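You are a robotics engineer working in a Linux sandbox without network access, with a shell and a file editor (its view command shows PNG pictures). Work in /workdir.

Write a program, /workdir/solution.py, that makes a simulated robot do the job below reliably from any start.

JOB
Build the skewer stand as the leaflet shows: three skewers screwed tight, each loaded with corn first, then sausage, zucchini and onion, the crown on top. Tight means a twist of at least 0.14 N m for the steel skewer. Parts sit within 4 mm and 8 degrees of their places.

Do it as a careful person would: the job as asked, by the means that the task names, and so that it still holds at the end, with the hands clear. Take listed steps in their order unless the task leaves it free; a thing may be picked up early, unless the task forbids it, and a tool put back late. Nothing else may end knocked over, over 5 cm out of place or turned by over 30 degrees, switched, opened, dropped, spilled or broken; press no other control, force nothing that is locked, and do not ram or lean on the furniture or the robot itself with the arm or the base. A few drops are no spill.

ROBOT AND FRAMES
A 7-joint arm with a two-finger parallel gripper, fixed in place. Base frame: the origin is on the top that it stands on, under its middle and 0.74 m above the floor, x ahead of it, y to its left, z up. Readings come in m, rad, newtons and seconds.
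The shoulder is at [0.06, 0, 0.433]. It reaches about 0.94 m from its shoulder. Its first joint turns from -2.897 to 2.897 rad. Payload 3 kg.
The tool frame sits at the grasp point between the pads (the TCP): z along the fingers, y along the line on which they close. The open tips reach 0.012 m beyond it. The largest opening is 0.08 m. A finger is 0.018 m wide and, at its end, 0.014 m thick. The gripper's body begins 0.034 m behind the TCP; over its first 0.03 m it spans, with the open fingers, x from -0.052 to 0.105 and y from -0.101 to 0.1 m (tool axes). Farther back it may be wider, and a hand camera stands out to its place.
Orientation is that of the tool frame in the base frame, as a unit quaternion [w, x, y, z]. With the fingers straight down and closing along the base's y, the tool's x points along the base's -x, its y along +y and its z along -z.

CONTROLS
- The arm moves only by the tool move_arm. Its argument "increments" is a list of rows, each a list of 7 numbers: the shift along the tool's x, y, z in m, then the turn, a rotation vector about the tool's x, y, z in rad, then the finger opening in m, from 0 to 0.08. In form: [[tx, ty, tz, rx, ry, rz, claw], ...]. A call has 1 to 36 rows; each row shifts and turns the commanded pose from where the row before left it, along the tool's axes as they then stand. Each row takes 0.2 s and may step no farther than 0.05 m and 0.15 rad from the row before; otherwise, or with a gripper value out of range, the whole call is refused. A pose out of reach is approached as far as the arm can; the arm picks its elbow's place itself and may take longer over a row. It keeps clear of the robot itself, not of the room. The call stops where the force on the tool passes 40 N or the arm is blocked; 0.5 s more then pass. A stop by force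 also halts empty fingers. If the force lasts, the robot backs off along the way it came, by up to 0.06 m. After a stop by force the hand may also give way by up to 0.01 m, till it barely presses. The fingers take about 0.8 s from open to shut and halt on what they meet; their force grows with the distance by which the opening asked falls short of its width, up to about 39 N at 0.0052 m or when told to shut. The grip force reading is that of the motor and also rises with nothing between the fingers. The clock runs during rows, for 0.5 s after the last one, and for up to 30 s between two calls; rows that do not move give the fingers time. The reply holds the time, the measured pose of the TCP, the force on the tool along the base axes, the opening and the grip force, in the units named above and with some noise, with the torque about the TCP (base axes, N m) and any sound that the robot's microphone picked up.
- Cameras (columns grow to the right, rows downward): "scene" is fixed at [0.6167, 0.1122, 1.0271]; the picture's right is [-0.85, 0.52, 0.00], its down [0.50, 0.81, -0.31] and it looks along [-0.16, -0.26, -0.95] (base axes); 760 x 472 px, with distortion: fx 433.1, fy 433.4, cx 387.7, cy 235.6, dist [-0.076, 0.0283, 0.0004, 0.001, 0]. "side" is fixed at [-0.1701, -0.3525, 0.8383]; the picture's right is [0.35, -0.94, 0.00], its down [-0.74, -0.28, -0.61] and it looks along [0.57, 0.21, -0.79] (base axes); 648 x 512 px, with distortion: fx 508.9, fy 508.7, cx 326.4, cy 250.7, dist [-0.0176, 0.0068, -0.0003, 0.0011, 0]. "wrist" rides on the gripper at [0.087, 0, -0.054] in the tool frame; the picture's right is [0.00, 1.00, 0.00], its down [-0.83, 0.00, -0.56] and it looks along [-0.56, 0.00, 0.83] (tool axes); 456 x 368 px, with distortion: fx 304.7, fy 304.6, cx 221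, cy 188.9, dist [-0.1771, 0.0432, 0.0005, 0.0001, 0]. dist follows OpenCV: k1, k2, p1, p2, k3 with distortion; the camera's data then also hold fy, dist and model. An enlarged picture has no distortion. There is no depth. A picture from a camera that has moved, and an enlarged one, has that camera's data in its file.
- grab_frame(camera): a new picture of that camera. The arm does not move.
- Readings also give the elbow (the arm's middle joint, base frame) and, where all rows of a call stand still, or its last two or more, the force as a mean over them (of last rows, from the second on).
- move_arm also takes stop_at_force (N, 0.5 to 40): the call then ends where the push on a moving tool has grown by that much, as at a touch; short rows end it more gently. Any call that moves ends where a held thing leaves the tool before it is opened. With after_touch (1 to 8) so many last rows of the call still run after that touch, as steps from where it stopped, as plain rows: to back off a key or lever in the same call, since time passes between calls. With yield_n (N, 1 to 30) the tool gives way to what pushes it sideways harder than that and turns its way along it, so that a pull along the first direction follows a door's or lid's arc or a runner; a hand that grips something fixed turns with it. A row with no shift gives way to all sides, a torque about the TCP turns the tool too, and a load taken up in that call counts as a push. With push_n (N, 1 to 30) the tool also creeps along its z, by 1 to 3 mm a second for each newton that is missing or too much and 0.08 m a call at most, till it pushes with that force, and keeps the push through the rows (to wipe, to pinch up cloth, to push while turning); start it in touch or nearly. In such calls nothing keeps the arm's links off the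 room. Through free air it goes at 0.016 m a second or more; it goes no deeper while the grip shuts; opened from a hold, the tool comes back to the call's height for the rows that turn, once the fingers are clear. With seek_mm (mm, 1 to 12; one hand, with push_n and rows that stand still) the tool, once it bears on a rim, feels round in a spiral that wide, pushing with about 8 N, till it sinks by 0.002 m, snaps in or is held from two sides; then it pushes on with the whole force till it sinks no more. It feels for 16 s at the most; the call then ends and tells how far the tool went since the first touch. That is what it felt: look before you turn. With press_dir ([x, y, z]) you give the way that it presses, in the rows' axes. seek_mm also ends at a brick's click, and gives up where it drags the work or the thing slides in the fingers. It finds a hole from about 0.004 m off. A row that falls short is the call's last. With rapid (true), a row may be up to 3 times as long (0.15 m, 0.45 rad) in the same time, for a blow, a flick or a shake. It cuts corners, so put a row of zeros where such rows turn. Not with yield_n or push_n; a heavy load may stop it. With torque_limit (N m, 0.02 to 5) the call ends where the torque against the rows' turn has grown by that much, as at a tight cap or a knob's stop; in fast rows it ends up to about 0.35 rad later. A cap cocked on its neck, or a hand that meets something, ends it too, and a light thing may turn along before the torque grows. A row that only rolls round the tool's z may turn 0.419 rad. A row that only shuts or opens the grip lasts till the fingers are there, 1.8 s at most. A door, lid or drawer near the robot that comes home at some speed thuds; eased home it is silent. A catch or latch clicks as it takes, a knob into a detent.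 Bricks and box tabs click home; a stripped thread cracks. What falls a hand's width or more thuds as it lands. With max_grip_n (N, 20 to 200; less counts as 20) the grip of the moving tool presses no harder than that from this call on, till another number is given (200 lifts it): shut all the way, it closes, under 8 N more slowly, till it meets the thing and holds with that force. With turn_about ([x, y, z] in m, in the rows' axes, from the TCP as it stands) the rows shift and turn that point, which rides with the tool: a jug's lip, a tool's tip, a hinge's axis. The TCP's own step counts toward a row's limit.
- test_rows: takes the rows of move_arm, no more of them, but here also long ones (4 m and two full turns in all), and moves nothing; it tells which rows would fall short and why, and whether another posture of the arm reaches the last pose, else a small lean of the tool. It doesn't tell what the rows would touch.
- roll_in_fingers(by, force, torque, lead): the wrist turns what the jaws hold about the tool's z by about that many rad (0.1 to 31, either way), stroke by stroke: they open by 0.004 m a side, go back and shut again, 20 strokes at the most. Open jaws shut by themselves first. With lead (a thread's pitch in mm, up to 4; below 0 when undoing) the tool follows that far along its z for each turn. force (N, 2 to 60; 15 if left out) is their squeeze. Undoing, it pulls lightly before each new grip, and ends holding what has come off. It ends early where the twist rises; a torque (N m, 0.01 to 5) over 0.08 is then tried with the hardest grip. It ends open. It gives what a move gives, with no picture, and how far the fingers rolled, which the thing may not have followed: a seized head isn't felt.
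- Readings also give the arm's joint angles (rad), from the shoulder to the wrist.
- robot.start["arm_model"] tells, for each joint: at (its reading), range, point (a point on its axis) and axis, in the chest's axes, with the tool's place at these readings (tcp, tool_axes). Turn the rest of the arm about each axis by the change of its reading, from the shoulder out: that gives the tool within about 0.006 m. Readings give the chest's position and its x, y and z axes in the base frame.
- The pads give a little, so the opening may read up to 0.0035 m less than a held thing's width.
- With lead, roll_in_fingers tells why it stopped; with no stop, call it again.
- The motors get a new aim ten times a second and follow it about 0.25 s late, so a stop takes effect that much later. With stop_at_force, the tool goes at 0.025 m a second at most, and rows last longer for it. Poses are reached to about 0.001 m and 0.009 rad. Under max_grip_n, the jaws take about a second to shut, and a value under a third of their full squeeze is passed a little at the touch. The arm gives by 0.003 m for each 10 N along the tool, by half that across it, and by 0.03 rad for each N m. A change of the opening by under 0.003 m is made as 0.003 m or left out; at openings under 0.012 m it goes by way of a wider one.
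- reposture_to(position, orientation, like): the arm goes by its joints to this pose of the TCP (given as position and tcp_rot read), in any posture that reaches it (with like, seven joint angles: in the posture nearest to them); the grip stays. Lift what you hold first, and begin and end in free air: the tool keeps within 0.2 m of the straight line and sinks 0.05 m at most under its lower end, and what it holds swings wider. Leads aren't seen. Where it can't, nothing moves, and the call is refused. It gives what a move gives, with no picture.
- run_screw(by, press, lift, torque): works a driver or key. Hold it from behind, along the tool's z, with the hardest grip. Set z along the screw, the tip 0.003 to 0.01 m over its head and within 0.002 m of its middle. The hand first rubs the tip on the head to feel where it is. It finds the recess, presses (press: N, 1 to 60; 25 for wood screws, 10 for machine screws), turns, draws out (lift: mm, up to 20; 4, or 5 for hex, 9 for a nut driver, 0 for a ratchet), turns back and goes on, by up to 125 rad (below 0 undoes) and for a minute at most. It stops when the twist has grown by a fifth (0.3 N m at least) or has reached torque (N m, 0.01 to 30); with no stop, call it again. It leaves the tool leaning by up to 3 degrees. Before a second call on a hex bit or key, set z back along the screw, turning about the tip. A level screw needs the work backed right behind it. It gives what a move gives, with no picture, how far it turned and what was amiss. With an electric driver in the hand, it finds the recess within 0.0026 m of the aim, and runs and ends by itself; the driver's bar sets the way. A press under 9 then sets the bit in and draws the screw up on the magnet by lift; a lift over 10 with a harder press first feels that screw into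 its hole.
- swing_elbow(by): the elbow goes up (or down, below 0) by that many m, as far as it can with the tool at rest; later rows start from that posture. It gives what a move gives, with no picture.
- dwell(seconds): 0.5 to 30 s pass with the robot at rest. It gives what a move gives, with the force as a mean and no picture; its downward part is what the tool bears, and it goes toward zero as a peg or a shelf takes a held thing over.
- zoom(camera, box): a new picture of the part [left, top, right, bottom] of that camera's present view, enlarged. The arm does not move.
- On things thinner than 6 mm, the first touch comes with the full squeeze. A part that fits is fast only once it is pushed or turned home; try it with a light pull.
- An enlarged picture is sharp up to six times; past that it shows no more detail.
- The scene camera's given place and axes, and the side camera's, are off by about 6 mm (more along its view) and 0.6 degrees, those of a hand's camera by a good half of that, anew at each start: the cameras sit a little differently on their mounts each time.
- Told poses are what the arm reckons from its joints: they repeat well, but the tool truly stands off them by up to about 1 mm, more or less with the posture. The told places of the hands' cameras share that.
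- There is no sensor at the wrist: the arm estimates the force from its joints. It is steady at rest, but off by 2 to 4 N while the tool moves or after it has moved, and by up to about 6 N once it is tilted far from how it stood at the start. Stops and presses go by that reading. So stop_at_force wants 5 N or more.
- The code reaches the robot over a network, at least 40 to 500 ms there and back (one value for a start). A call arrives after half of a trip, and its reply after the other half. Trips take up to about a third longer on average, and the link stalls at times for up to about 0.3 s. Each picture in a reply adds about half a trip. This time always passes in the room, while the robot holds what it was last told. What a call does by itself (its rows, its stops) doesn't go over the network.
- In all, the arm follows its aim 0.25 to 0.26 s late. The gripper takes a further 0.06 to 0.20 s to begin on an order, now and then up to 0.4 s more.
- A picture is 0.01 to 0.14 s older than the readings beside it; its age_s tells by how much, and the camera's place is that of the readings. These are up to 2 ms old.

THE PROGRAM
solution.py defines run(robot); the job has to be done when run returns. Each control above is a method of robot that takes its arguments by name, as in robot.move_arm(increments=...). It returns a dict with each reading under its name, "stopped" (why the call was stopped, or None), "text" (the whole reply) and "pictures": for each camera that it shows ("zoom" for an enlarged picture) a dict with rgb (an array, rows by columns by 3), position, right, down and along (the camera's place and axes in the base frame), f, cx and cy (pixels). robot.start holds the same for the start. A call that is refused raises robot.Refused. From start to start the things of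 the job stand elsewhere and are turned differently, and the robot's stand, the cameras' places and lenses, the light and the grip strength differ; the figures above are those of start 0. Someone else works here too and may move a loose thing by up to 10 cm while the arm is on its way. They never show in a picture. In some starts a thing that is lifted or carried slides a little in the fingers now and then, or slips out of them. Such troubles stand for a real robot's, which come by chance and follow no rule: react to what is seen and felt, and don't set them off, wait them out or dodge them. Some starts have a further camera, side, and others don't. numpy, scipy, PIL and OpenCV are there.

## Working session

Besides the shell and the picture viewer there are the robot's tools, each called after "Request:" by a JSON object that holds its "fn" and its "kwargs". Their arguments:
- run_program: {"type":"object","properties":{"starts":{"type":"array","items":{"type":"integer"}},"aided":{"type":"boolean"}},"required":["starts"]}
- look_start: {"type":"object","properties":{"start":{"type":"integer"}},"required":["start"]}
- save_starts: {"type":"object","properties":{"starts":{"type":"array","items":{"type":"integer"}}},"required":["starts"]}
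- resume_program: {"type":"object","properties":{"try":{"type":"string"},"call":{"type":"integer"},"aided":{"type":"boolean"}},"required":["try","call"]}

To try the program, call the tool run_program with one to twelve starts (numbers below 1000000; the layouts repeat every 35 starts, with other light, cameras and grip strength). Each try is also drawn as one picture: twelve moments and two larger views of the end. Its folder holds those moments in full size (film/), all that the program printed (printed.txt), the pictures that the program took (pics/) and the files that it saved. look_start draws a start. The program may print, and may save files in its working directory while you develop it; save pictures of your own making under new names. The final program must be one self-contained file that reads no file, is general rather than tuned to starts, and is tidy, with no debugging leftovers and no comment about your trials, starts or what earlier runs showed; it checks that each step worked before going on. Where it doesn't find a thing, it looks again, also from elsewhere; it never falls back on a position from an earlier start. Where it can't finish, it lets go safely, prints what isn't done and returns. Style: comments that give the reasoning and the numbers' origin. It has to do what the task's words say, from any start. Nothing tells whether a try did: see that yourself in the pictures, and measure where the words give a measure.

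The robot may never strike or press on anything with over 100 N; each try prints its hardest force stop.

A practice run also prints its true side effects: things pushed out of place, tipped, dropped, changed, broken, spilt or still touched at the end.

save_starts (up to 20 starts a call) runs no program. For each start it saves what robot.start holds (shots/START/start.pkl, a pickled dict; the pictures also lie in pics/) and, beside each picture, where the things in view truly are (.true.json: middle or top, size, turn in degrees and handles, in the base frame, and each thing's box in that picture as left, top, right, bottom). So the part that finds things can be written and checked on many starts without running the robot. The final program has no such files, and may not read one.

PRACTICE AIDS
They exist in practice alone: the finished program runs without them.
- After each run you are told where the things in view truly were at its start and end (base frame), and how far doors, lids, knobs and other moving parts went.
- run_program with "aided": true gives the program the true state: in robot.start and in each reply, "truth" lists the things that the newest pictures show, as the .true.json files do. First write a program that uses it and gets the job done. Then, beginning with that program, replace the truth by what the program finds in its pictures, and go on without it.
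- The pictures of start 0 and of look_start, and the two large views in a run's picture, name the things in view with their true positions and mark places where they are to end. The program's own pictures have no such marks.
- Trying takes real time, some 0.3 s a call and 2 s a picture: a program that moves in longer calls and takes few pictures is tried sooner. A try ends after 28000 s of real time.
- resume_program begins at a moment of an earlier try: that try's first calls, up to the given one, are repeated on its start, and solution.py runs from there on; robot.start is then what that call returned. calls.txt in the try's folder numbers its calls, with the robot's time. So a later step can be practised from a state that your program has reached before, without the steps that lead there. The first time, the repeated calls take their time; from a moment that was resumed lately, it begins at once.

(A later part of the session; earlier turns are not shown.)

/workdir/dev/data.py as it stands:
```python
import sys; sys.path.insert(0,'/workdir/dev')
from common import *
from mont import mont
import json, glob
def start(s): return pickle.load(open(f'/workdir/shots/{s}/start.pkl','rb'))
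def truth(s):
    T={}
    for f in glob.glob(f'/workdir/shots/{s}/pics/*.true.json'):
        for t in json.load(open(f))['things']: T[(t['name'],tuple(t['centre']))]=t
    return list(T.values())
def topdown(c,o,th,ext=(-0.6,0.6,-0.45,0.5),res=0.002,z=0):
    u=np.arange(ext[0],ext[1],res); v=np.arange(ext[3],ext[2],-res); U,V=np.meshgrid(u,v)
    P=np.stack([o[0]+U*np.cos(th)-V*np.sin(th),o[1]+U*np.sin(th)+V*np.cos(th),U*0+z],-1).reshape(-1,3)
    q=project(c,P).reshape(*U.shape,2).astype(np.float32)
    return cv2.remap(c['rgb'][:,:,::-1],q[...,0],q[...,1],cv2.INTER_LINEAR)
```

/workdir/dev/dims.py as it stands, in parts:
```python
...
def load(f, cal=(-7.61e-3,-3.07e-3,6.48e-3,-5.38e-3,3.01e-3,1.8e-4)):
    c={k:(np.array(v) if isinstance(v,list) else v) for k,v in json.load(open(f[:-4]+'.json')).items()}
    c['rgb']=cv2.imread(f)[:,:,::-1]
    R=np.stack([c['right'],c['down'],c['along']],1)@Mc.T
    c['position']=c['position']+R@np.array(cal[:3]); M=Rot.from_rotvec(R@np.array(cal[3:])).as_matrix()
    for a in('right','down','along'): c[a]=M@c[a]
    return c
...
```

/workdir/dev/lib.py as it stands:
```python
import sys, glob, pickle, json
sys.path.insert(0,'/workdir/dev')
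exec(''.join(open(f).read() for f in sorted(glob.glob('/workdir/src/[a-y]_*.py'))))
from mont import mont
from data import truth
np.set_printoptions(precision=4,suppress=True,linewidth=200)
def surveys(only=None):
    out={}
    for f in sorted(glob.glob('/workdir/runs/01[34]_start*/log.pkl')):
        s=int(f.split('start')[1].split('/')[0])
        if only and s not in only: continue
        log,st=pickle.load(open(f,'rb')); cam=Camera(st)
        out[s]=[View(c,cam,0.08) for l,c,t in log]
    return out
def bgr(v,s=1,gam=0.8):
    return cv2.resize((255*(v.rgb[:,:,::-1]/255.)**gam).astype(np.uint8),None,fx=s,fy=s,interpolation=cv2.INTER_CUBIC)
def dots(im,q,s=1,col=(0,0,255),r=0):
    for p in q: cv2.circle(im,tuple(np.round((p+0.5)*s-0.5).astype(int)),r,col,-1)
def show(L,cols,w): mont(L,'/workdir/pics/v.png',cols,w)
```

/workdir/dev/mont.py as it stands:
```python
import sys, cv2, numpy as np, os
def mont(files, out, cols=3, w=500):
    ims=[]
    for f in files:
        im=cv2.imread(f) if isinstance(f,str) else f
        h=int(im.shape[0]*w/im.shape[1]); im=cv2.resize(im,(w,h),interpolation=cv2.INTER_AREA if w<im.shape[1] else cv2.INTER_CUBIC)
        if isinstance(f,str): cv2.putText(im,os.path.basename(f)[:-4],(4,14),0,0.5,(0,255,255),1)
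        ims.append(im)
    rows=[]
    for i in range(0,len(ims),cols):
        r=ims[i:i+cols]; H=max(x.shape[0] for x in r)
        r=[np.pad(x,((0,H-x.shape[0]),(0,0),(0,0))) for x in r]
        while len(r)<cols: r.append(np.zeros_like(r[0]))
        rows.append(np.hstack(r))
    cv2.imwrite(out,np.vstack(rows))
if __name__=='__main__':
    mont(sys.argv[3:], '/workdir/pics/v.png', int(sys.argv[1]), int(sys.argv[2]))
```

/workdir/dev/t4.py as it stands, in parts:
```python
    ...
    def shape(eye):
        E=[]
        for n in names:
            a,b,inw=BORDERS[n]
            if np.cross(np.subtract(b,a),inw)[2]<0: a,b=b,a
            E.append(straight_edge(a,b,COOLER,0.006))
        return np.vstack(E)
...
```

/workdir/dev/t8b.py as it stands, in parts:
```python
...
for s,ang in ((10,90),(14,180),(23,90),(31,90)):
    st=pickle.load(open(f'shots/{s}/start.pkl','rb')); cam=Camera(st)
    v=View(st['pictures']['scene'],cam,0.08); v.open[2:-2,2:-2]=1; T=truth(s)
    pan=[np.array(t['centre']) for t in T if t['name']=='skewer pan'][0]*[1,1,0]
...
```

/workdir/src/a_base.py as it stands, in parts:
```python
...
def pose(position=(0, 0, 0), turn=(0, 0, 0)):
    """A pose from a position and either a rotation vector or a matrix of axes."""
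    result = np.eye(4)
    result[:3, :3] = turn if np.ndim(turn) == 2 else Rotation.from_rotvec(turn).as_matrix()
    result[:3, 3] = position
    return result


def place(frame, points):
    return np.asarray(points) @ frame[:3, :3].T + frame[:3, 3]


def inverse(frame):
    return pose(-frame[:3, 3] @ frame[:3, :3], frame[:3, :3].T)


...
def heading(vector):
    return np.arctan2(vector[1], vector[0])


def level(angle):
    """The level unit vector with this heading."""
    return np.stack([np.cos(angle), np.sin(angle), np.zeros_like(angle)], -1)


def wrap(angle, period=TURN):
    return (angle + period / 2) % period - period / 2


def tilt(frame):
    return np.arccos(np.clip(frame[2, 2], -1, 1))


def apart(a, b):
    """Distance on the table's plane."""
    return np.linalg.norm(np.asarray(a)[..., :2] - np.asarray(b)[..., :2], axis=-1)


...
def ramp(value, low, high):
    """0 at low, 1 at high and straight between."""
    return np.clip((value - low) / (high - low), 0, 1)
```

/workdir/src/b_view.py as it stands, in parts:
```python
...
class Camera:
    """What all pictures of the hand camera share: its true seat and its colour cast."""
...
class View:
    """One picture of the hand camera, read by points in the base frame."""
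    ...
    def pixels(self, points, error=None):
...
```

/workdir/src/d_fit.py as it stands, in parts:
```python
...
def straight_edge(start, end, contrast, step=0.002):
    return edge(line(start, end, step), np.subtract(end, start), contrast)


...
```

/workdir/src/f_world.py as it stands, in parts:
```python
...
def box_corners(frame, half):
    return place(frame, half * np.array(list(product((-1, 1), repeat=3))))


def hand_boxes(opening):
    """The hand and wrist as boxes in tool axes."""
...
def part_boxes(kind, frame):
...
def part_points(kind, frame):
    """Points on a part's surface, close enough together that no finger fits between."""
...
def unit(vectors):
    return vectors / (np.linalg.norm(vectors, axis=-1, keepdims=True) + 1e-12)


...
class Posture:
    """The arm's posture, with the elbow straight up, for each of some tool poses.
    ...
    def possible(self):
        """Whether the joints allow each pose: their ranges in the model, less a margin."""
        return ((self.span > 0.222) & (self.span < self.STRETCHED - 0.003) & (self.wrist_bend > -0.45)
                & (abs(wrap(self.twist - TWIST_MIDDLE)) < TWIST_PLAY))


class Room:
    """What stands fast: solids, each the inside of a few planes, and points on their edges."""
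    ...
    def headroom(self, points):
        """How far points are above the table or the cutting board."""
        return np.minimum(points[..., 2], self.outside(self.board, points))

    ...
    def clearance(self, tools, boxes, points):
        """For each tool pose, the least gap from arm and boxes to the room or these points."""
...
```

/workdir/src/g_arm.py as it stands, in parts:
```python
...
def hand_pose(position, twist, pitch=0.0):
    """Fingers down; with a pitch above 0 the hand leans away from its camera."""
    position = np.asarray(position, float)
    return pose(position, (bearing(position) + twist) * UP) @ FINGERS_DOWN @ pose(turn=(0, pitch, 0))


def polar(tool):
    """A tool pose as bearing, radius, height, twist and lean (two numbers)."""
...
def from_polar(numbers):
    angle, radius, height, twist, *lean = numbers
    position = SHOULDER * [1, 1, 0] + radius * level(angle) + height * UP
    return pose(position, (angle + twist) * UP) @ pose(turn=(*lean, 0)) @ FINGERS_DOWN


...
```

View /workdir/pics/v.png

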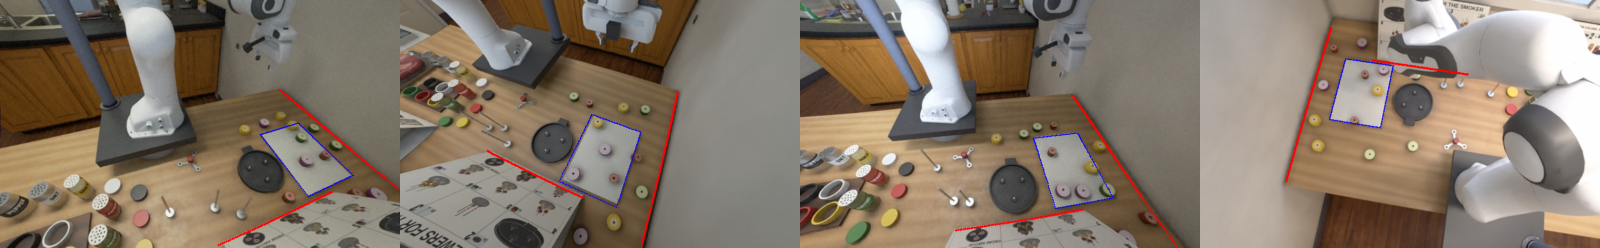

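```bash
cd /workdir && cat > src/h_plan.py <<'E'


# ---------------------------------------------------------------------------- planning

SEATED = 0.014  # underside of a skewer that is screwed home
TIPS = SEATED + SKEWER_LENGTH
HOVER = 0.21  # with the TCP this high, the fingers pass 0.028 over the tips
NEAR = 0.045  # the last look is taken this far before a grip
ENOUGH = 0.012  # a gap that covers all errors of the plan
# Height of the TCP over a part's underside, and the width held there. The fingertips stay
# 0.004 over the table; a skewer's tip stays 0.015 short of the hand's body.
GRIPS = {"skewer": (0.136, 2 * ROD_RADIUS), "crown": (0.025, 0.02),
         **{kind: (0.016, 2 * food.radius) for kind, food in FOODS.items()}}
YAWS = np.array([pose(turn=angle * UP) for angle in np.radians(np.arange(0, 360, 7.5))])
Plan = namedtuple("Plan", "gap path opening")  # the path runs from the goal back up


class Part:
    def __init__(self, kind, frame, score=1.0):
        self.kind, self.pose, self.score = kind, frame, score

    @property
    def spot(self):
        return self.pose[:3, 3]


def backed(tools, directions, distance):
    result = np.array(tools)
    result[..., :3, 3] += directions * distance
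    return result


def risen(tools, directions, height):
    return backed(tools, directions, (height - tools[..., 2, 3:]).clip(0) / directions[..., 2:])


def ways_out(tools, height=HOVER):
    """Paths from these poses up to a height: along the fingers, straight up, or outward."""
    along, up = -tools[:, :3, 2], np.broadcast_to(UP, (len(tools), 3))
    outward = unit(UP + unit((tools[:, :3, 3] - SHOULDER) * [1, 1, 0]))
    paths = []
    for first, then in ((along, along), (along, up), (up, up), (along, outward)):
        near = backed(tools, first, NEAR)
        top = risen(near, then, height)
        stops = [tools + (near - tools) * share for share in (0, 0.5, 1)]
        paths.append(np.stack(stops + [near + (top - near) * share for share in (0.25, 0.5, 0.75, 1)], 1))
    return np.concatenate(paths)


class Layout:
    """What is known to be where, and the ways for the hand between it."""

    def __init__(self, room, pan):
        self.room, self.pan = room, pan
        self.loose = []
        self.stacks = [[], [], []]  # the kinds on each stud, from the bottom up

    def stud(self, index, height=0.0):
        """The stud opposite the handle is the first."""
        return self.pan @ pose(STUD_CIRCLE * level(np.pi + index * TURN / 3) + height * UP)

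    def built(self, index):
        """The parts on a stud, and the height at which the next slice comes to rest."""
        parts, height = [], SEATED
        for kind in self.stacks[index]:
            parts.append(Part(kind, self.stud(index, height)))
            height += FOODS[kind].height if kind in FOODS else FOOT_HEIGHT
        return parts, height

    def points(self, without=None):
        """Points on everything but one loose part, or but what is on the stud of that number."""
        parts = [part for part in self.loose if part is not without]
        parts += [part for index in range(3) if index != without for part in self.built(index)[0]]
        return np.vstack([part_points("pan", self.pan)] + [part_points(part.kind, part.pose) for part in parts])

    def gaps(self, paths, opening, held=None, without=None):
        """The least gap along each path; -1 where the joints or the table forbid it."""
        hand, count = hand_boxes(opening), paths.shape[1]
        corners = np.vstack([box_corners(*one) for one in hand])
        spots = corners @ paths[:, 0, :3, :3].transpose(0, 2, 1) + paths[:, 0, None, :3, 3]
        free = self.room.headroom(spots).min(1) > 0.0015
        free &= Posture(paths.reshape(-1, 4, 4)).possible().reshape(-1, count).all(1)
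        gaps = np.full(len(paths), -1.0)
        if free.any():
            boxes = hand + (part_boxes(held.kind, held.pose) if held else [])
            tools = paths[free].reshape(-1, 4, 4)
            gaps[free] = self.room.clearance(tools, boxes, self.points(without)).reshape(-1, count).min(1)
        return gaps

    def ranked(self, paths, opening, cost, like, **options):
        """Plans for these paths with their merits, best first.

        A gap counts up to ENOUGH. Between equals, little turning from the pose like wins,
        and a posture away from the ends of the arm's reach and twist.
        """
        gaps, arm = self.gaps(paths, opening, **options), Posture(paths[:, 0])
        merit = np.minimum(gaps, ENOUGH) + 0.1 * gaps - cost
        merit -= 0.0003 * np.linalg.norm(paths[:, 0, :3, :3] - like[:3, :3], axis=(1, 2))
        merit -= 0.003 * ramp(abs(wrap(arm.twist - TWIST_MIDDLE)), TWIST_PLAY - 0.5, TWIST_PLAY)
        merit -= 0.006 * (ramp(arm.span, 0.69, arm.STRETCHED) + ramp(arm.span, 0.26, 0.22))
        return [(merit[k], Plan(gaps[k], paths[k], opening)) for k in np.argsort(-merit)[:6] if gaps[k] > -1]

    def plan_take(self, part, like):
        """Ways to grip a part, best first.

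        The hand leans only as far as it must: for reach, or to clear a wall or the robot.
        A slice at the very end of the reach is taken a little high and short of its middle.
        """
        height, width = GRIPS[part.kind]
        opening, found = min(width + 0.018, 0.08), []
        for lean in (0, 0.15, 0.3, 0.45, 0.6, 0.75):
            cost = 0.008 * lean
            if found and found[0][0] > ENOUGH + 0.001 - cost:
                break
            spots = [(0, 0)] + ([(0, 0.004), (0.004, 0.004)] if part.kind in FOODS else [])
            for pitch, (short, high) in product({lean, -min(lean, 0.45)}, spots):
                rise = 0 if part.kind == "skewer" else max(high, 0.006 * np.sin(lean))
                grip = pose((short, 0, height + rise)) @ FINGERS_DOWN @ pose(turn=(0, pitch, 0))
                paths = ways_out(part.pose @ YAWS @ grip)
                found += self.ranked(paths, opening, cost + 0.5 * (short + high), like, without=part)
            found.sort(key=lambda one: -one[0])
        return [plan for _, plan in found]

    def plan_put(self, held, goal, hover, like, yaws=YAWS):
        """Ways to lower a held part straight down to a goal from the height hover, best first."""
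        tools = goal @ yaws @ inverse(held.pose)
        paths = np.stack([backed(tools, UP, rise) for rise in np.linspace(0, hover - goal[2, 3], 4)], 1)
        return [plan for _, plan in self.ranked(paths, GRIPS[held.kind][1] + 0.012, 0, like)]

    def route(self, start, goal, opening, held=None):
        """Poses from one place over the table to another: the lowest arc with room to spare."""
        a, b = polar(start), polar(goal)
        hang = max(0.012, GRIPS[held.kind][0]) if held else 0.012
        ends = self.gaps(np.array([[start], [goal]]), opening, held)
        best_gap, best = -np.inf, None
        for height, (inner, outer), upright in product(
                (TIPS + hang + 0.025, 0.29, 0.35, 0.43), ((0, 1), (0.36, 0.6), (0.38, 0.42)), (1, 0)):
            vias = [from_polar([angle, np.clip(radius, inner, outer), max(z, height), twist, *np.multiply(lean, upright)])
                    for angle, radius, z, twist, *lean in (a, b)]
            path = arc(start, vias[0]) + arc(*vias) + arc(vias[1], goal)
            gap = self.gaps(np.array(path)[:, None], opening, held).min()
            if gap > best_gap + 0.001:
                best_gap, best = gap, path
            if gap >= min(0.025, *(ends[ends > -1] - 0.001)):
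                break
        return Plan(best_gap, best, opening)
E
cat >> dev/lib.py <<'E'
KIND={'corn wheel':'corn','sausage slice':'sausage','zucchini slice':'zucchini','onion slice':'onion','steel skewer':'skewer','skewer crown':'crown','skewer pan':'pan'}
def true_pose(t,room=None):
    k=KIND[t['name']]; c=np.array(t['centre']); yaw=np.radians(t['yaw'])
    if k=='pan': return pose(c*[1,1,0],(yaw-np.pi/2)*UP)@pose((-0.0117,0,0))
    if k=='crown': return pose(c-0.017*UP,(yaw+np.pi/2)*UP)@pose((-0.0105,0,0))
    P=pose(c)
    if t['tilt']>3 and room is not None and k in FOODS:
        l=place(inverse(room.corner),c); d=np.r_[l[:2]-BOARD[0,:2],BOARD[1,:2]-l[:2]]; i=d.argmin()
        out=room.corner[:3,:3]@[[-1,0,0],[0,-1,0],[1,0,0],[0,1,0]][i]
        P=pose(c,np.cross(UP,out)*np.radians(t['tilt']))
    return P@pose(-(FOODS[k].height if k in FOODS else SKEWER_LENGTH)/2*UP)
def true_layout(s):
    room=Room(pickle.load(open('/workdir/dev/corners.pkl','rb'))[s]); T=[t for t in truth(s) if t['name'] in KIND]
    lay=Layout(room,[true_pose(t) for t in T if t['name']=='skewer pan'][0])
    lay.loose=[Part(KIND[t['name']],true_pose(t,room)) for t in T if t['name']!='skewer pan']
    return lay
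E
cat > dev/t9.py <<'E'
from lib import *
import time
for s in range(int(sys.argv[1]),int(sys.argv[2])):
    lay=true_layout(s); like=hand_pose(lay.pan[:3,3]+0.2*UP,0.5); o=[]; t0=time.time()
    for kind in ['skewer',*FOODS,'crown']:
        if kind=='corn': lay.stacks=[['skewer'] for k in range(3)]
        for k,p in enumerate(sorted([p for p in lay.loose if p.kind==kind],key=lambda p:apart(p.spot,SHOULDER))):
            pl=lay.plan_take(p,like)
            if not pl: o.append(f'{kind[:3]} r{apart(p.spot,SHOULDER):.3f} NONE'); lay.loose.remove(p); continue
            g=pl[0]; held=Part(kind,inverse(g.path[0])@p.pose); arm=Posture(g.path[:1])
            r1=lay.route(like,g.path[-1],0.06); lay.loose.remove(p)
            if kind=='skewer': pu=lay.plan_put(held,lay.stud(k,0.017),0.05,like)
            elif kind=='crown': pu=lay.plan_put(held,lay.pan@pose((0,0,0.132),np.pi*UP),0.19,like,YAWS[::16])
            else: pu=lay.plan_put(held,lay.stud(k,0.128),0.19,like)
            r2=lay.route(g.path[-1],pu[0].path[-1],0.04,held).gap if pu else -1
            if kind!='crown': lay.stacks[k].append(kind)
            pg=pu[0].gap if pu else -1
            if g.gap<0.006 or pg<0.004 or min(r1.gap,r2)<0.008:
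                l=place(inverse(lay.room.corner),p.spot)
                o.append(f'{kind[:3]} r{apart(p.spot,SHOULDER):.2f}({l[0]:.2f},{l[1]:.2f}) t{np.degrees(tilt(p.pose)):.0f} p{np.degrees(np.arctan2(-held.pose[0,2],-held.pose[2,2])):.0f} tw{np.degrees(arm.twist[0]):.0f} g{g.gap*1e3:.0f}/{pg*1e3:.0f}/{r1.gap*1e3:.0f}/{r2*1e3:.0f}')
    print(s,f'{time.time()-t0:.0f}s',' | '.join(o),flush=True)
E
export OMP_NUM_THREADS=1 OPENBLAS_NUM_THREADS=1; python3 dev/t9.py 0 18 > /tmp/a.txt 2>&1 & python3 dev/t9.py 18 35 > /tmp/b.txt 2>&1; wait; cat /tmp/a.txt /tmp/b.txt
```

```text
0 4s cor r0.71(0.30,0.09) t0 p-0 tw23 g30/-1000/25/-1000 | sau r0.62(0.54,0.12) t0 p-0 tw34 g30/-1000/25/-1000 | zuc r0.44(0.23,0.47) t0 p-0 tw-59 g10/-1000/25/-1000
1 3s cro r0.31(0.38,0.70) t0 p-0 tw63 g30/-1/25/20
2 6s sau r0.77(0.11,0.17) t0 p-26 tw75 g-1/13/15/15 | cro r0.27(0.38,0.62) t0 p-0 tw51 g30/3/25/20
3 6s cro r0.23(0.46,0.66) t0 p9 tw161 g30/1/25/20
4 6s cor r0.65(0.17,0.19) t0 p-34 tw46 g4/15/19/19 | cro r0.22(0.35,0.61) t0 p-17 tw53 g16/1/25/20
5 5s cor r0.58(0.67,0.21) t0 p-0 tw-33 g30/-1000/30/-1000 | sau r0.48(0.48,0.31) t0 p-0 tw-51 g30/-1000/30/-1000 | zuc r0.45(0.29,0.43) t0 p-0 tw75 g26/-1000/30/-1000 | zuc r0.74(0.16,0.16) t0 p-0 tw-95 g18/-1000/30/-1000 | oni r0.55(0.26,0.33) t0 p-0 tw-26 g27/-1000/30/-1000 | oni r0.69(0.37,0.12) t0 p-0 tw23 g30/-1000/30/-1000 | cro r0.41(0.16,0.76) t0 p-0 tw40 g30/-1000/30/-1000
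6 6s 
7 6s cro r0.29(0.41,0.65) t0 p-0 tw58 g30/-1/26/20
8 4s 
9 7s cro r0.28(0.42,0.62) t0 p-0 tw50 g30/-1/26/20
10 6s 
11 4s sau r0.79(0.13,0.18) t0 p-43 tw77 g-0/17/8/11
12 5s sau r0.80(0.25,0.05) t0 p17 tw15 g3/11/25/20 | sau r0.84(0.19,0.04) t0 p-43 tw164 g5/19/25/20 | oni r0.80(0.10,0.18) t0 p-43 tw78 g-12/8/25/20 | cro r0.23(0.56,0.53) t0 p-9 tw-26 g30/-1/25/20
13 8s oni r0.49(0.21,0.50) t0 p-0 tw-21 g5/13/26/20 | cro r0.24(0.44,0.62) t0 p-9 tw36 g18/-1/26/20
14 4s oni r0.80(0.09,0.19) t0 p-43 tw82 g-35/7/25/20 | cro r0.21(0.46,0.66) t0 p-26 tw5 g13/2/25/20
15 8s cor r0.53(0.24,0.26) t0 p-0 tw-76 g16/-1000/25/-1000 | sau r0.46(0.31,0.28) t0 p-0 tw47 g30/-1000/26/-1000 | oni r0.68(0.10,0.19) t0 p-43 tw51 g-6/10/1/13 | cro r0.26(0.41,0.70) t0 p9 tw118 g30/0/26/20
16 5s cro r0.20(0.47,0.67) t0 p17 tw151 g30/2/26/20
17 5s cro r0.27(0.40,0.63) t0 p-0 tw48 g30/-1/26/20
18 8s sau r0.76(0.10,0.18) t0 p-34 tw68 g3/15/4/4 | cro r0.29(0.39,0.61) t0 p-0 tw54 g30/3/25/20
19 4s 
20 4s cro r0.22(0.44,0.67) t0 p9 tw161 g30/0/25/20
21 6s cro r0.30(0.38,0.69) t0 p-0 tw53 g30/-1/26/20
22 7s zuc r0.54(0.24,0.36) t0 p-43 tw33 g3/17/14/14 | cro r0.25(0.42,0.61) t0 p-9 tw32 g30/-1/25/20
23 5s oni r0.74(0.11,0.16) t0 p-26 tw69 g5/13/5/5 | cro r0.20(0.45,0.64) t0 p17 tw159 g30/-0/26/20
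24 7s cor r0.57(0.46,0.12) t17 p9 tw10 g24/-1000/24/-1000 | zuc r0.70(0.25,0.07) t0 p-0 tw29 g19/-1000/19/-1000 | oni r0.47(0.23,0.37) t0 p-43 tw26 g5/18/25/20 | oni r0.70(0.10,0.17) t0 p-26 tw62 g-0/13/6/6
25 4s zuc r0.80(0.10,0.18) t0 p-43 tw80 g-20/10/13/13 | cro r0.28(0.37,0.67) t0 p-0 tw55 g30/-1/25/20
26 6s zuc r0.81(0.08,0.19) t0 p-43 tw87 g-46/18/25/20 | cro r0.26(0.42,0.63) t0 p-9 tw33 g29/1/25/20
27 6s cor r0.74(0.11,0.22) t0 p-0 tw-82 g-34/9/-10/-10 | cro r0.28(0.36,0.70) t0 p-0 tw58 g30/-1/26/20
28 5s oni r0.71(0.15,0.19) t0 p-17 tw35 g7/11/8/8 | cro r0.22(0.47,0.67) t0 p9 tw165 g30/-1/25/20
29 5s oni r0.79(0.07,0.18) t0 p-43 tw77 g-18/13/-0/19 | cro r0.22(0.48,0.65) t0 p9 tw165 g30/-1/25/20
30 5s oni r0.76(0.18,0.18) t0 p-0 tw-68 g3/9/25/20 | oni r0.80(0.11,0.19) t0 p-34 tw89 g-15/15/8/8 | cro r0.23(0.60,0.52) t0 p-9 tw-21 g28/-1/26/20
31 6s oni r0.79(0.13,0.19) t0 p-34 tw83 g-12/15/7/7 | cro r0.20(0.51,0.66) t0 p-26 tw-6 g13/-0/25/20
32 7s cor r0.77(0.09,0.16) t0 p-34 tw75 g-2/15/-2/-2 | cro r0.21(0.46,0.68) t0 p17 tw166 g30/-0/25/20
33 4s cro r0.20(0.40,0.65) t0 p-17 tw8 g16/-1/25/20
34 5s ske r0.33(0.26,0.58) t0 p-0 tw68 g30/-1000/30/-1000 | cor r0.50(0.62,0.25) t0 p-0 tw-1 g30/-1000/30/-1000 | cor r0.53(0.43,0.22) t0 p-0 tw35 g30/-1000/30/-1000 | sau r0.40(0.24,0.49) t0 p-0 tw-39 g25/-1000/30/-1000 | sau r0.72(0.32,0.06) t0 p9 tw23 g17/-1000/30/-1000 | zuc r0.44(0.47,0.31) t0 p-0 tw-12 g30/-1000/30/-1000 | zuc r0.67(0.46,0.08) t0 p-0 tw8 g26/-1000/26/-1000 | oni r0.52(0.36,0.26) t0 p-0 tw29 g30/-1000/30/-1000 | cro r0.17(0.41,0.63) t0 p-43 tw2 g13/2/30/20
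```

```bash
cd /workdir && cat > dev/t10.py <<'E'
from lib import *
import time
for s in map(int,sys.argv[1:]):
    lay=true_layout(s); lay.stacks=[['skewer'] for k in range(3)]; lay.loose=[p for p in lay.loose if p.kind!='skewer']
    for kind in FOODS:
        for p in sorted([p for p in lay.loose if p.kind==kind],key=lambda p:apart(p.spot,SHOULDER)):
            pl=lay.plan_take(p,pose())
            if not pl or pl[0].gap<0.005:
                w=GRIPS[kind][1]; best={}
                for roll in (0,0.09,-0.09,0.18,-0.18):
                  for off,op in ((0,w+0.014),((0.08-w)/2-0.005,0.08),(-(0.08-w)/2+0.005,0.08)):
                    for pitch in np.arange(-0.75,0.91,0.15):
                        for short in (0,0.005*np.sign(pitch)):
                            h=max(0.018,0.003+0.012*np.cos(pitch)+0.01*abs(np.sin(pitch))+(op/2+0.015)*abs(np.sin(roll)))
                            grip=pose((short,off,h))@pose(turn=(roll,0,0))@FINGERS_DOWN@pose(turn=(0,pitch,0))
                            paths=ways_out(p.pose@YAWS@grip); g=lay.gaps(paths,op,without=p); k=g.argmax()
                            key=(abs(roll),off!=0)
                            if g[k]>best.get(key,(-9,))[0]: best[key]=(g[k],pitch,Posture(paths[k,:1]).twist[0],Posture(paths[k,:1]).span[0])
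                l=place(inverse(lay.room.corner),p.spot)
                print(s,kind[:3],f'r{apart(p.spot,SHOULDER):.2f}({l[0]:.3f},{l[1]:.3f})',' | '.join(f'{k[0]}{"o" if k[1] else " "} g{v[0]*1e3:.0f} p{np.degrees(v[1]):.0f} t{np.degrees(v[2]):.0f}' for k,v in best.items()),flush=True)
            lay.loose.remove(p)
E
export OMP_NUM_THREADS=1 OPENBLAS_NUM_THREADS=1; python3 dev/t10.py 2 11 12 14 15 24 25 > /tmp/a.txt 2>&1 & python3 dev/t10.py 26 27 29 30 31 32 > /tmp/b.txt 2>&1; wait; cat /tmp/a.txt /tmp/b.txt
```

```text
2 sau r0.77(0.110,0.169) 0  g5 p43 t68 | 0o g-0 p-9 t-102 | 0.09  g7 p52 t57 | 0.09o g2 p0 t13 | 0.18  g11 p43 t52 | 0.18o g11 p9 t15
11 sau r0.79(0.132,0.178) 0  g4 p43 t76 | 0o g2 p52 t74 | 0.09  g10 p52 t63 | 0.09o g7 p52 t81 | 0.18  g11 p43 t60 | 0.18o g8 p43 t67
12 sau r0.80(0.246,0.053) 0  g7 p-17 t15 | 0o g9 p34 t-167 | 0.09  g8 p-17 t20 | 0.09o g13 p-26 t16 | 0.18  g10 p43 t147 | 0.18o g19 p43 t157
12 sau r0.84(0.190,0.045) 0  g6 p43 t155 | 0o g16 p-26 t51 | 0.09  g16 p-34 t62 | 0.09o g26 p-34 t62 | 0.18  g19 p-34 t73 | 0.18o g30 p-34 t60
12 oni r0.80(0.104,0.176) 0  g-6 p52 t71 | 0o g-10 p43 t73 | 0.09  g-2 p43 t70 | 0.09o g2 p-9 t-104 | 0.18  g-0 p34 t66 | 0.18o g-4 p43 t66
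14 oni r0.80(0.089,0.189) 0  g-31 p52 t74 | 0o g-31 p52 t71 | 0.09  g-26 p43 t74 | 0.09o g-27 p-17 t-96 | 0.18  g-21 p43 t65 | 0.18o g-23 p-9 t-99
15 oni r0.68(0.104,0.194) 0  g-3 p43 t51 | 0o g-2 p34 t59 | 0.09  g-1 p43 t45 | 0.09o g-1 p43 t46 | 0.18  g-2 p52 t33 | 0.18o g1 p43 t40
24 oni r0.70(0.102,0.173) 0  g3 p26 t62 | 0o g3 p34 t55 | 0.09  g7 p34 t50 | 0.09o g4 p26 t58 | 0.18  g3 p43 t41 | 0.18o g6 p-9 t-167
25 zuc r0.80(0.103,0.181) 0  g-15 p52 t73 | 0o g-21 p52 t76 | 0.09  g-10 p43 t71 | 0.09o g-10 p-9 t-102 | 0.18  g-9 p34 t68 | 0.18o g-10 p-9 t-104
26 zuc r0.81(0.076,0.186) 0  g-42 p52 t77 | 0o g-29 p52 t73 | 0.09  g-37 p43 t78 | 0.09o g-27 p43 t72 | 0.18  g-28 p43 t69 | 0.18o g-20 p-17 t-102
27 cor r0.74(0.111,0.223) 0  g-27 p34 t60 | 0o g-22 p17 t38 | 0.09  g-25 p17 t35 | 0.09o g-8 p17 t27 | 0.18  g-12 p17 t24 | 0.18o g-5 p17 t28
29 oni r0.79(0.072,0.175) 0  g-22 p34 t84 | 0o g-14 p-34 t-102 | 0.09  g-14 p34 t74 | 0.09o g-8 p34 t68 | 0.18  g-7 p34 t64 | 0.18o g-7 p43 t56
30 oni r0.76(0.176,0.181) 0  g9 p34 t69 | 0o g9 p-26 t-99 | 0.09  g16 p-26 t-101 | 0.09o g23 p-17 t-103 | 0.18  g15 p26 t88 | 0.18o g19 p-26 t-98
30 oni r0.80(0.106,0.190) 0  g-12 p43 t80 | 0o g-14 p52 t76 | 0.09  g-9 p52 t65 | 0.09o g-11 p-17 t-101 | 0.18  g-6 p52 t59 | 0.18o g-10 p52 t61
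31 oni r0.79(0.127,0.189) 0  g-6 p-26 t-94 | 0o g-6 p43 t78 | 0.09  g1 p-17 t-103 | 0.09o g-4 p34 t76 | 0.18  g-0 p43 t58 | 0.18o g0 p9 t35
32 cor r0.77(0.093,0.158) 0  g-2 p34 t75 | 0o g3 p-17 t-101 | 0.09  g3 p26 t70 | 0.09o g3 p-26 t-97 | 0.18  g-0 p26 t65 | 0.18o g4 p0 t-171
```

```bash
cd /workdir && cat > dev/t11.py <<'E'
from lib import *
import time
for s in map(int,sys.argv[1:]):
    lay=true_layout(s); lay.stacks=[['skewer'] for k in range(3)]; lay.loose=[p for p in lay.loose if p.kind!='skewer']
    for kind in FOODS:
        for p in sorted([p for p in lay.loose if p.kind==kind],key=lambda p:apart(p.spot,SHOULDER)):
            pl=lay.plan_take(p,pose())
            if not pl or pl[0].gap<0.005:
                F=FOODS[kind]; best={}
                for roll in (0,0.15,-0.15):
                  for d in (0,F.radius-0.009):
                    for side in (-1,1):
                      for pitch in np.arange(-0.6,0.76,0.15):
                            low=0.012*np.cos(pitch)+0.009*abs(np.sin(pitch))
                            grip=pose((0,-side*d,F.height))@pose(turn=(side*roll,0,0))@pose((0,-side*0.047,low))@FINGERS_DOWN@pose(turn=(0,pitch,0))
                            paths=ways_out(p.pose@YAWS@grip); g=lay.gaps(paths,0.08,without=p); k=g.argmax()
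                            key=(roll,d!=0)
                            if g[k]>best.get(key,(-9,))[0]: best[key]=(g[k],pitch,Posture(paths[k,:1]).twist[0],Posture(paths[k,:1]).span[0])
                l=place(inverse(lay.room.corner),p.spot)
                print(s,kind[:3],f'r{apart(p.spot,SHOULDER):.2f}({l[0]:.3f},{l[1]:.3f})',' | '.join(f'{k[0]}{"d" if k[1] else " "} g{v[0]*1e3:.0f} p{np.degrees(v[1]):.0f} t{np.degrees(v[2]):.0f}' for k,v in best.items()),flush=True)
            lay.loose.remove(p)
E
export OMP_NUM_THREADS=1 OPENBLAS_NUM_THREADS=1; python3 dev/t11.py 2 11 12 14 15 24 25 > /tmp/a.txt 2>&1 & python3 dev/t11.py 26 27 29 30 31 32 > /tmp/b.txt 2>&1; wait; cat /tmp/a.txt /tmp/b.txt
cat > dev/t12.py <<'E'
from lib import *
L=[]
for s in (27,26,14,29,25,30):
    lay=true_layout(s); st=pickle.load(open(f'shots/{s}/start.pkl','rb')); cam=Camera(st)
    for n in ('scene','side'):
        if n not in st['pictures']: continue
        v=View(st['pictures'][n],cam,0.08); im=bgr(v,3); dots(im,v.pixels(lay.room.points[:64]),3,r=1)
        q=(v.pixels(place(lay.room.corner,(0.1,0.22,0.07)))*3).astype(int); im=np.pad(im,((300,300),(300,300),(0,0)))[q[1]+60:q[1]+540,q[0]+60:q[0]+540].copy()
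        if im.shape[:2]==(480,480): cv2.putText(im,str(s),(5,30),0,1,(0,255,255),2); L.append(im)
show(L[:8],4,380)
E
python3 dev/t12.py
```

```text
2 sau r0.77(0.110,0.169) 0  g20 p9 t27 | 0d g27 p9 t27 | 0.15  g28 p9 t20 | 0.15d g30 p9 t19 | -0.15  g6 p0 t36 | -0.15d g11 p9 t33
11 sau r0.79(0.132,0.178) 0  g20 p9 t42 | 0d g26 p9 t41 | 0.15  g26 p9 t35 | 0.15d g26 p9 t34 | -0.15  g8 p-26 t-102 | -0.15d g13 p43 t70
12 sau r0.80(0.246,0.053) 0  g28 p43 t153 | 0d g25 p-34 t47 | 0.15  g26 p43 t167 | 0.15d g24 p-34 t56 | -0.15  g27 p-26 t27 | -0.15d g27 p-26 t40
12 sau r0.84(0.190,0.045) 0  g19 p-34 t19 | 0d g20 p-34 t96 | 0.15  g20 p34 t-77 | 0.15d g17 p-26 t92 | -0.15  g27 p-34 t37 | -0.15d g25 p-34 t25
12 oni r0.80(0.104,0.176) 0  g5 p0 t37 | 0d g17 p9 t40 | 0.15  g21 p9 t27 | 0.15d g13 p-9 t-10 | -0.15  g-3 p43 t81 | -0.15d g8 p43 t88
14 oni r0.80(0.089,0.189) 0  g-15 p0 t35 | 0d g-3 p0 t35 | 0.15  g-6 p0 t21 | 0.15d g1 p9 t32 | -0.15  g-20 p43 t90 | -0.15d g-15 p43 t94
15 oni r0.68(0.104,0.194) 0  g18 p26 t34 | 0d g24 p26 t33 | 0.15  g23 p26 t25 | 0.15d g7 p-17 t-174 | -0.15  g3 p26 t42 | -0.15d g17 p26 t41
24 oni r0.70(0.102,0.173) 0  g13 p9 t28 | 0d g25 p9 t27 | 0.15  g23 p9 t12 | 0.15d g27 p9 t5 | -0.15  g4 p43 t54 | -0.15d g13 p17 t38
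25 zuc r0.80(0.103,0.181) 0  g0 p0 t31 | 0d g3 p9 t42 | 0.15  g2 p0 t24 | 0.15d g4 p-9 t-7 | -0.15  g-13 p43 t86 | -0.15d g-7 p43 t92
26 zuc r0.81(0.076,0.186) 0  g-18 p-34 t-58 | 0d g-12 p34 t129 | 0.15  g-11 p0 t27 | 0.15d g-1 p0 t25 | -0.15  g-20 p43 t102 | -0.15d g-18 p43 t105
27 cor r0.74(0.111,0.223) 0  g-4 p17 t40 | 0d g-5 p17 t33 | 0.15  g-5 p17 t32 | 0.15d g-4 p26 t19 | -0.15  g-4 p17 t47 | -0.15d g-5 p17 t40
29 oni r0.79(0.072,0.175) 0  g4 p43 t94 | 0d g11 p-34 t-68 | 0.15  g7 p43 t104 | 0.15d g12 p9 t23 | -0.15  g-1 p43 t81 | -0.15d g9 p43 t88
30 oni r0.76(0.176,0.181) 0  g30 p9 t51 | 0d g30 p9 t36 | 0.15  g28 p43 t95 | 0.15d g27 p-17 t-35 | -0.15  g30 p9 t57 | -0.15d g30 p9 t56
30 oni r0.80(0.106,0.190) 0  g-4 p0 t46 | 0d g11 p9 t42 | 0.15  g8 p9 t29 | 0.15d g7 p43 t46 | -0.15  g-14 p43 t75 | -0.15d g-4 p0 t50
31 oni r0.79(0.127,0.189) 0  g15 p9 t47 | 0d g27 p17 t43 | 0.15  g2 p43 t48 | 0.15d g4 p43 t105 | -0.15  g4 p-26 t-104 | -0.15d g14 p43 t67
32 cor r0.77(0.093,0.158) 0  g11 p43 t92 | 0d g17 p0 t30 | 0.15  g22 p0 t15 | 0.15d g27 p0 t14 | -0.15  g12 p-26 t-82 | -0.15d g9 p-26 t-43
```

View /workdir/pics/v.png

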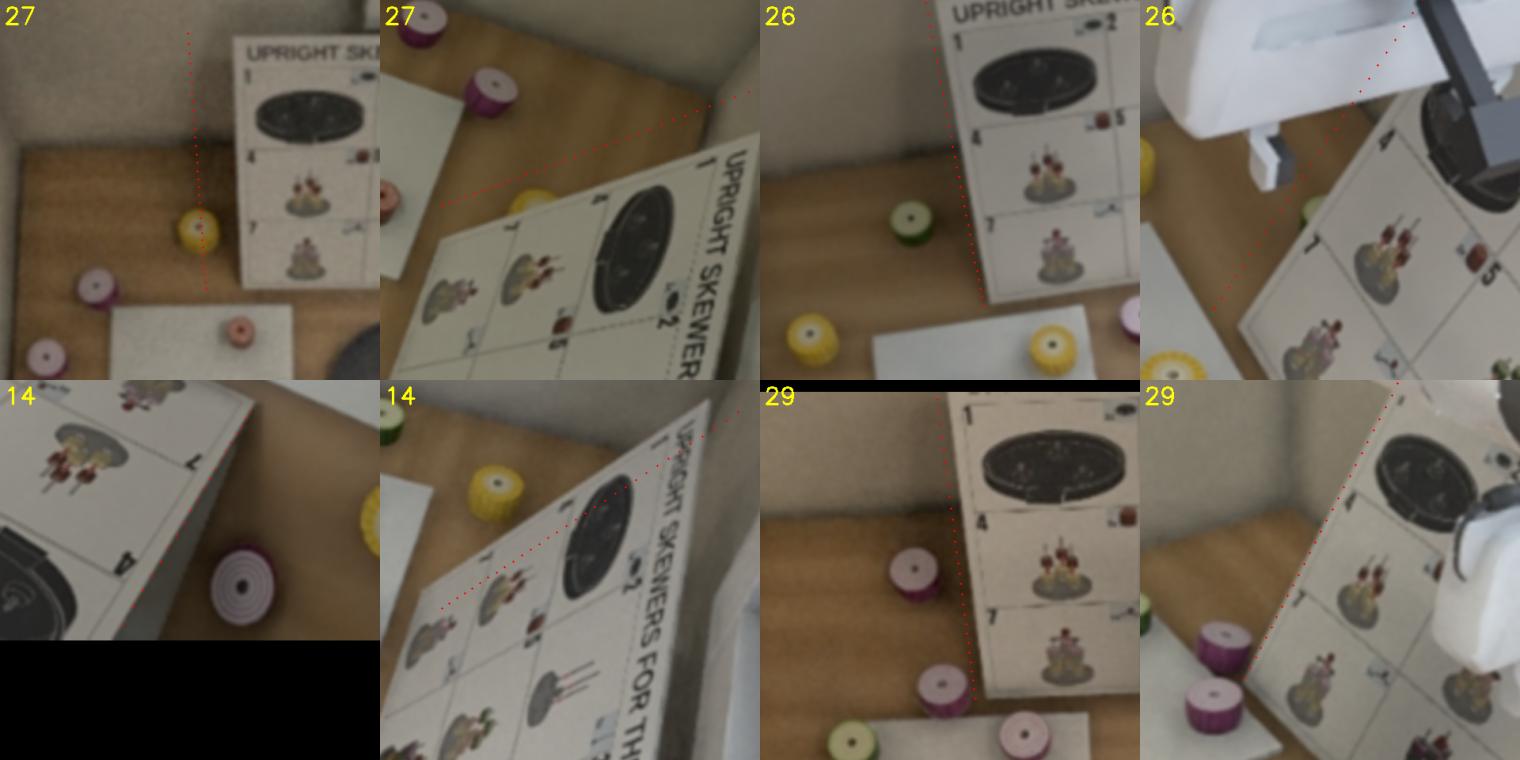

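```bash
cd /workdir && cat > dev/t13.py <<'E'
from lib import *
cs=pickle.load(open('dev/corners.pkl','rb')); L=[]
def board_shape(eye):
    b=box_corners(*box(*BOARD))[[1,5,7,3,1]]
    return np.vstack([straight_edge(p,q,WARMER,0.006) for p,q in zip(b,b[1:])])
top=np.array([-0.26*np.tan(LEAFLET_LEAN),0,0.26]); a=np.array([LEAFLET_FOOT,LEAFLET_FROM,0]); b=np.array([LEAFLET_FOOT,LEAFLET_TO,0])
def leaf_shape(eye):
    return np.vstack([straight_edge(a,b,WARMER,0.008),straight_edge(b,b+top,DARKER,0.004),straight_edge(a+top,a,DARKER,0.004),straight_edge(b+top,a+top,ANY,0.008)])
res={}
for s in range(35):
    st=pickle.load(open(f'shots/{s}/start.pkl','rb')); cam=Camera(st)
    V=[View(st['pictures'][n],cam,0.08) for n in ('scene','side') if n in st['pictures']]
    for v in V: v.open[2:-2,2:-2]=1
    C=cs[s]; o=[]
    for sh in (board_shape,leaf_shape):
        f=fit(sh,C,V[:1],(0.012,0.025,0,0,0,0.01),0.06,slack=0.002); d=inverse(C)@f.pose; o.append(f'{f.support:.2f} {d[0,3]*1e3:4.0f} {d[1,3]*1e3:4.0f} {np.degrees(heading(d[:3,0])):4.1f}')
    res[s]=f.pose
    print(f'{s:2d}',' / '.join(o),end='   |   ' if s%2==0 else '\n')
    if s in (27,14,1,5,25,31):
        v=V[0]; im=bgr(v); dots(im,v.pixels(place(f.pose,leaf_shape(None)[:,:3])),r=1); L.append(im)
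show(L,3,560)
E
python3 dev/t13.py
```

```text
 0 0.90    1   10  0.0 / 0.68   -2   14 -0.1   |    1 0.48    1    1 -0.0 / 0.68   -0   12 -0.1
 2 0.73   11    7 -0.0 / 0.80    1   10  0.1   |    3 0.72    2    3  0.0 / 0.63    0    6  0.1
 4 0.62    2    3 -0.1 / 0.73   -1    6 -0.1   |    5 0.57    6    6 -0.2 / 0.50   -1    1 -0.1
 6 0.88    3    7 -0.0 / 0.69    1    9  0.1   |    7 0.98    0    8  0.0 / 0.98   -2    9  0.1
 8 0.78    3    9  0.0 / 0.96   -2   10  0.2   |    9 0.82    4   11 -0.0 / 0.78   -1   11  0.4
10 0.75   -0    1 -0.1 / 0.88    0    5 -0.3   |   11 0.85    4    9  0.0 / 0.64   -0   13 -0.0
12 0.92    1    7 -0.0 / 0.68   -2   11 -0.0   |   13 0.77   -1    6  0.0 / 0.50   -4    9  0.0
14 0.46   10   -0  0.1 / 0.63   -1    1  0.2   |   15 0.83    6    9  0.1 / 0.59   -4   10  0.1
16 0.77   -0    8  0.0 / 0.90   -1   -9 -0.0   |   17 0.78   11    9 -0.1 / 0.95    1   26  0.1
18 0.85    4    8  0.1 / 0.63    1   11  0.1   |   19 0.74    9    8 -0.1 / 0.90   -0   11 -0.1
20 0.88   10    6 -0.1 / 0.86    0    4  0.1   |   21 0.85    1    9  0.0 / 0.61   -1   13 -0.0
22 0.69    5    8  0.1 / 0.89    2    9  0.2   |   23 0.69   -1    1 -0.2 / 0.85   -0    3 -0.3
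24 0.62    0    6  0.1 / 0.68   -0    8 -0.0   |   25 0.88    1    6 -0.0 / 0.69   -2   10 -0.1
26 0.48   -3    7  0.1 / 0.69    0    7 -0.0   |   27 0.71    7    9  0.0 / 0.70   -2   42  0.2
28 0.69    2    5  0.1 / 0.70   -1   12 -0.1   |   29 0.77    5    7  0.1 / 0.67    1    9  0.1
30 0.93   13    7 -0.2 / 0.81    1    8 -0.1   |   31 0.93   -0    0 -0.1 / 0.42   -2   22 -0.1
32 0.86    1    8  0.1 / 0.73   -5    6  0.1   |   33 0.68    1    6  0.0 / 0.77   -1    8 -0.1
34 0.95    3    6  0.0 / 0.93   -2    7  0.2   |   
```

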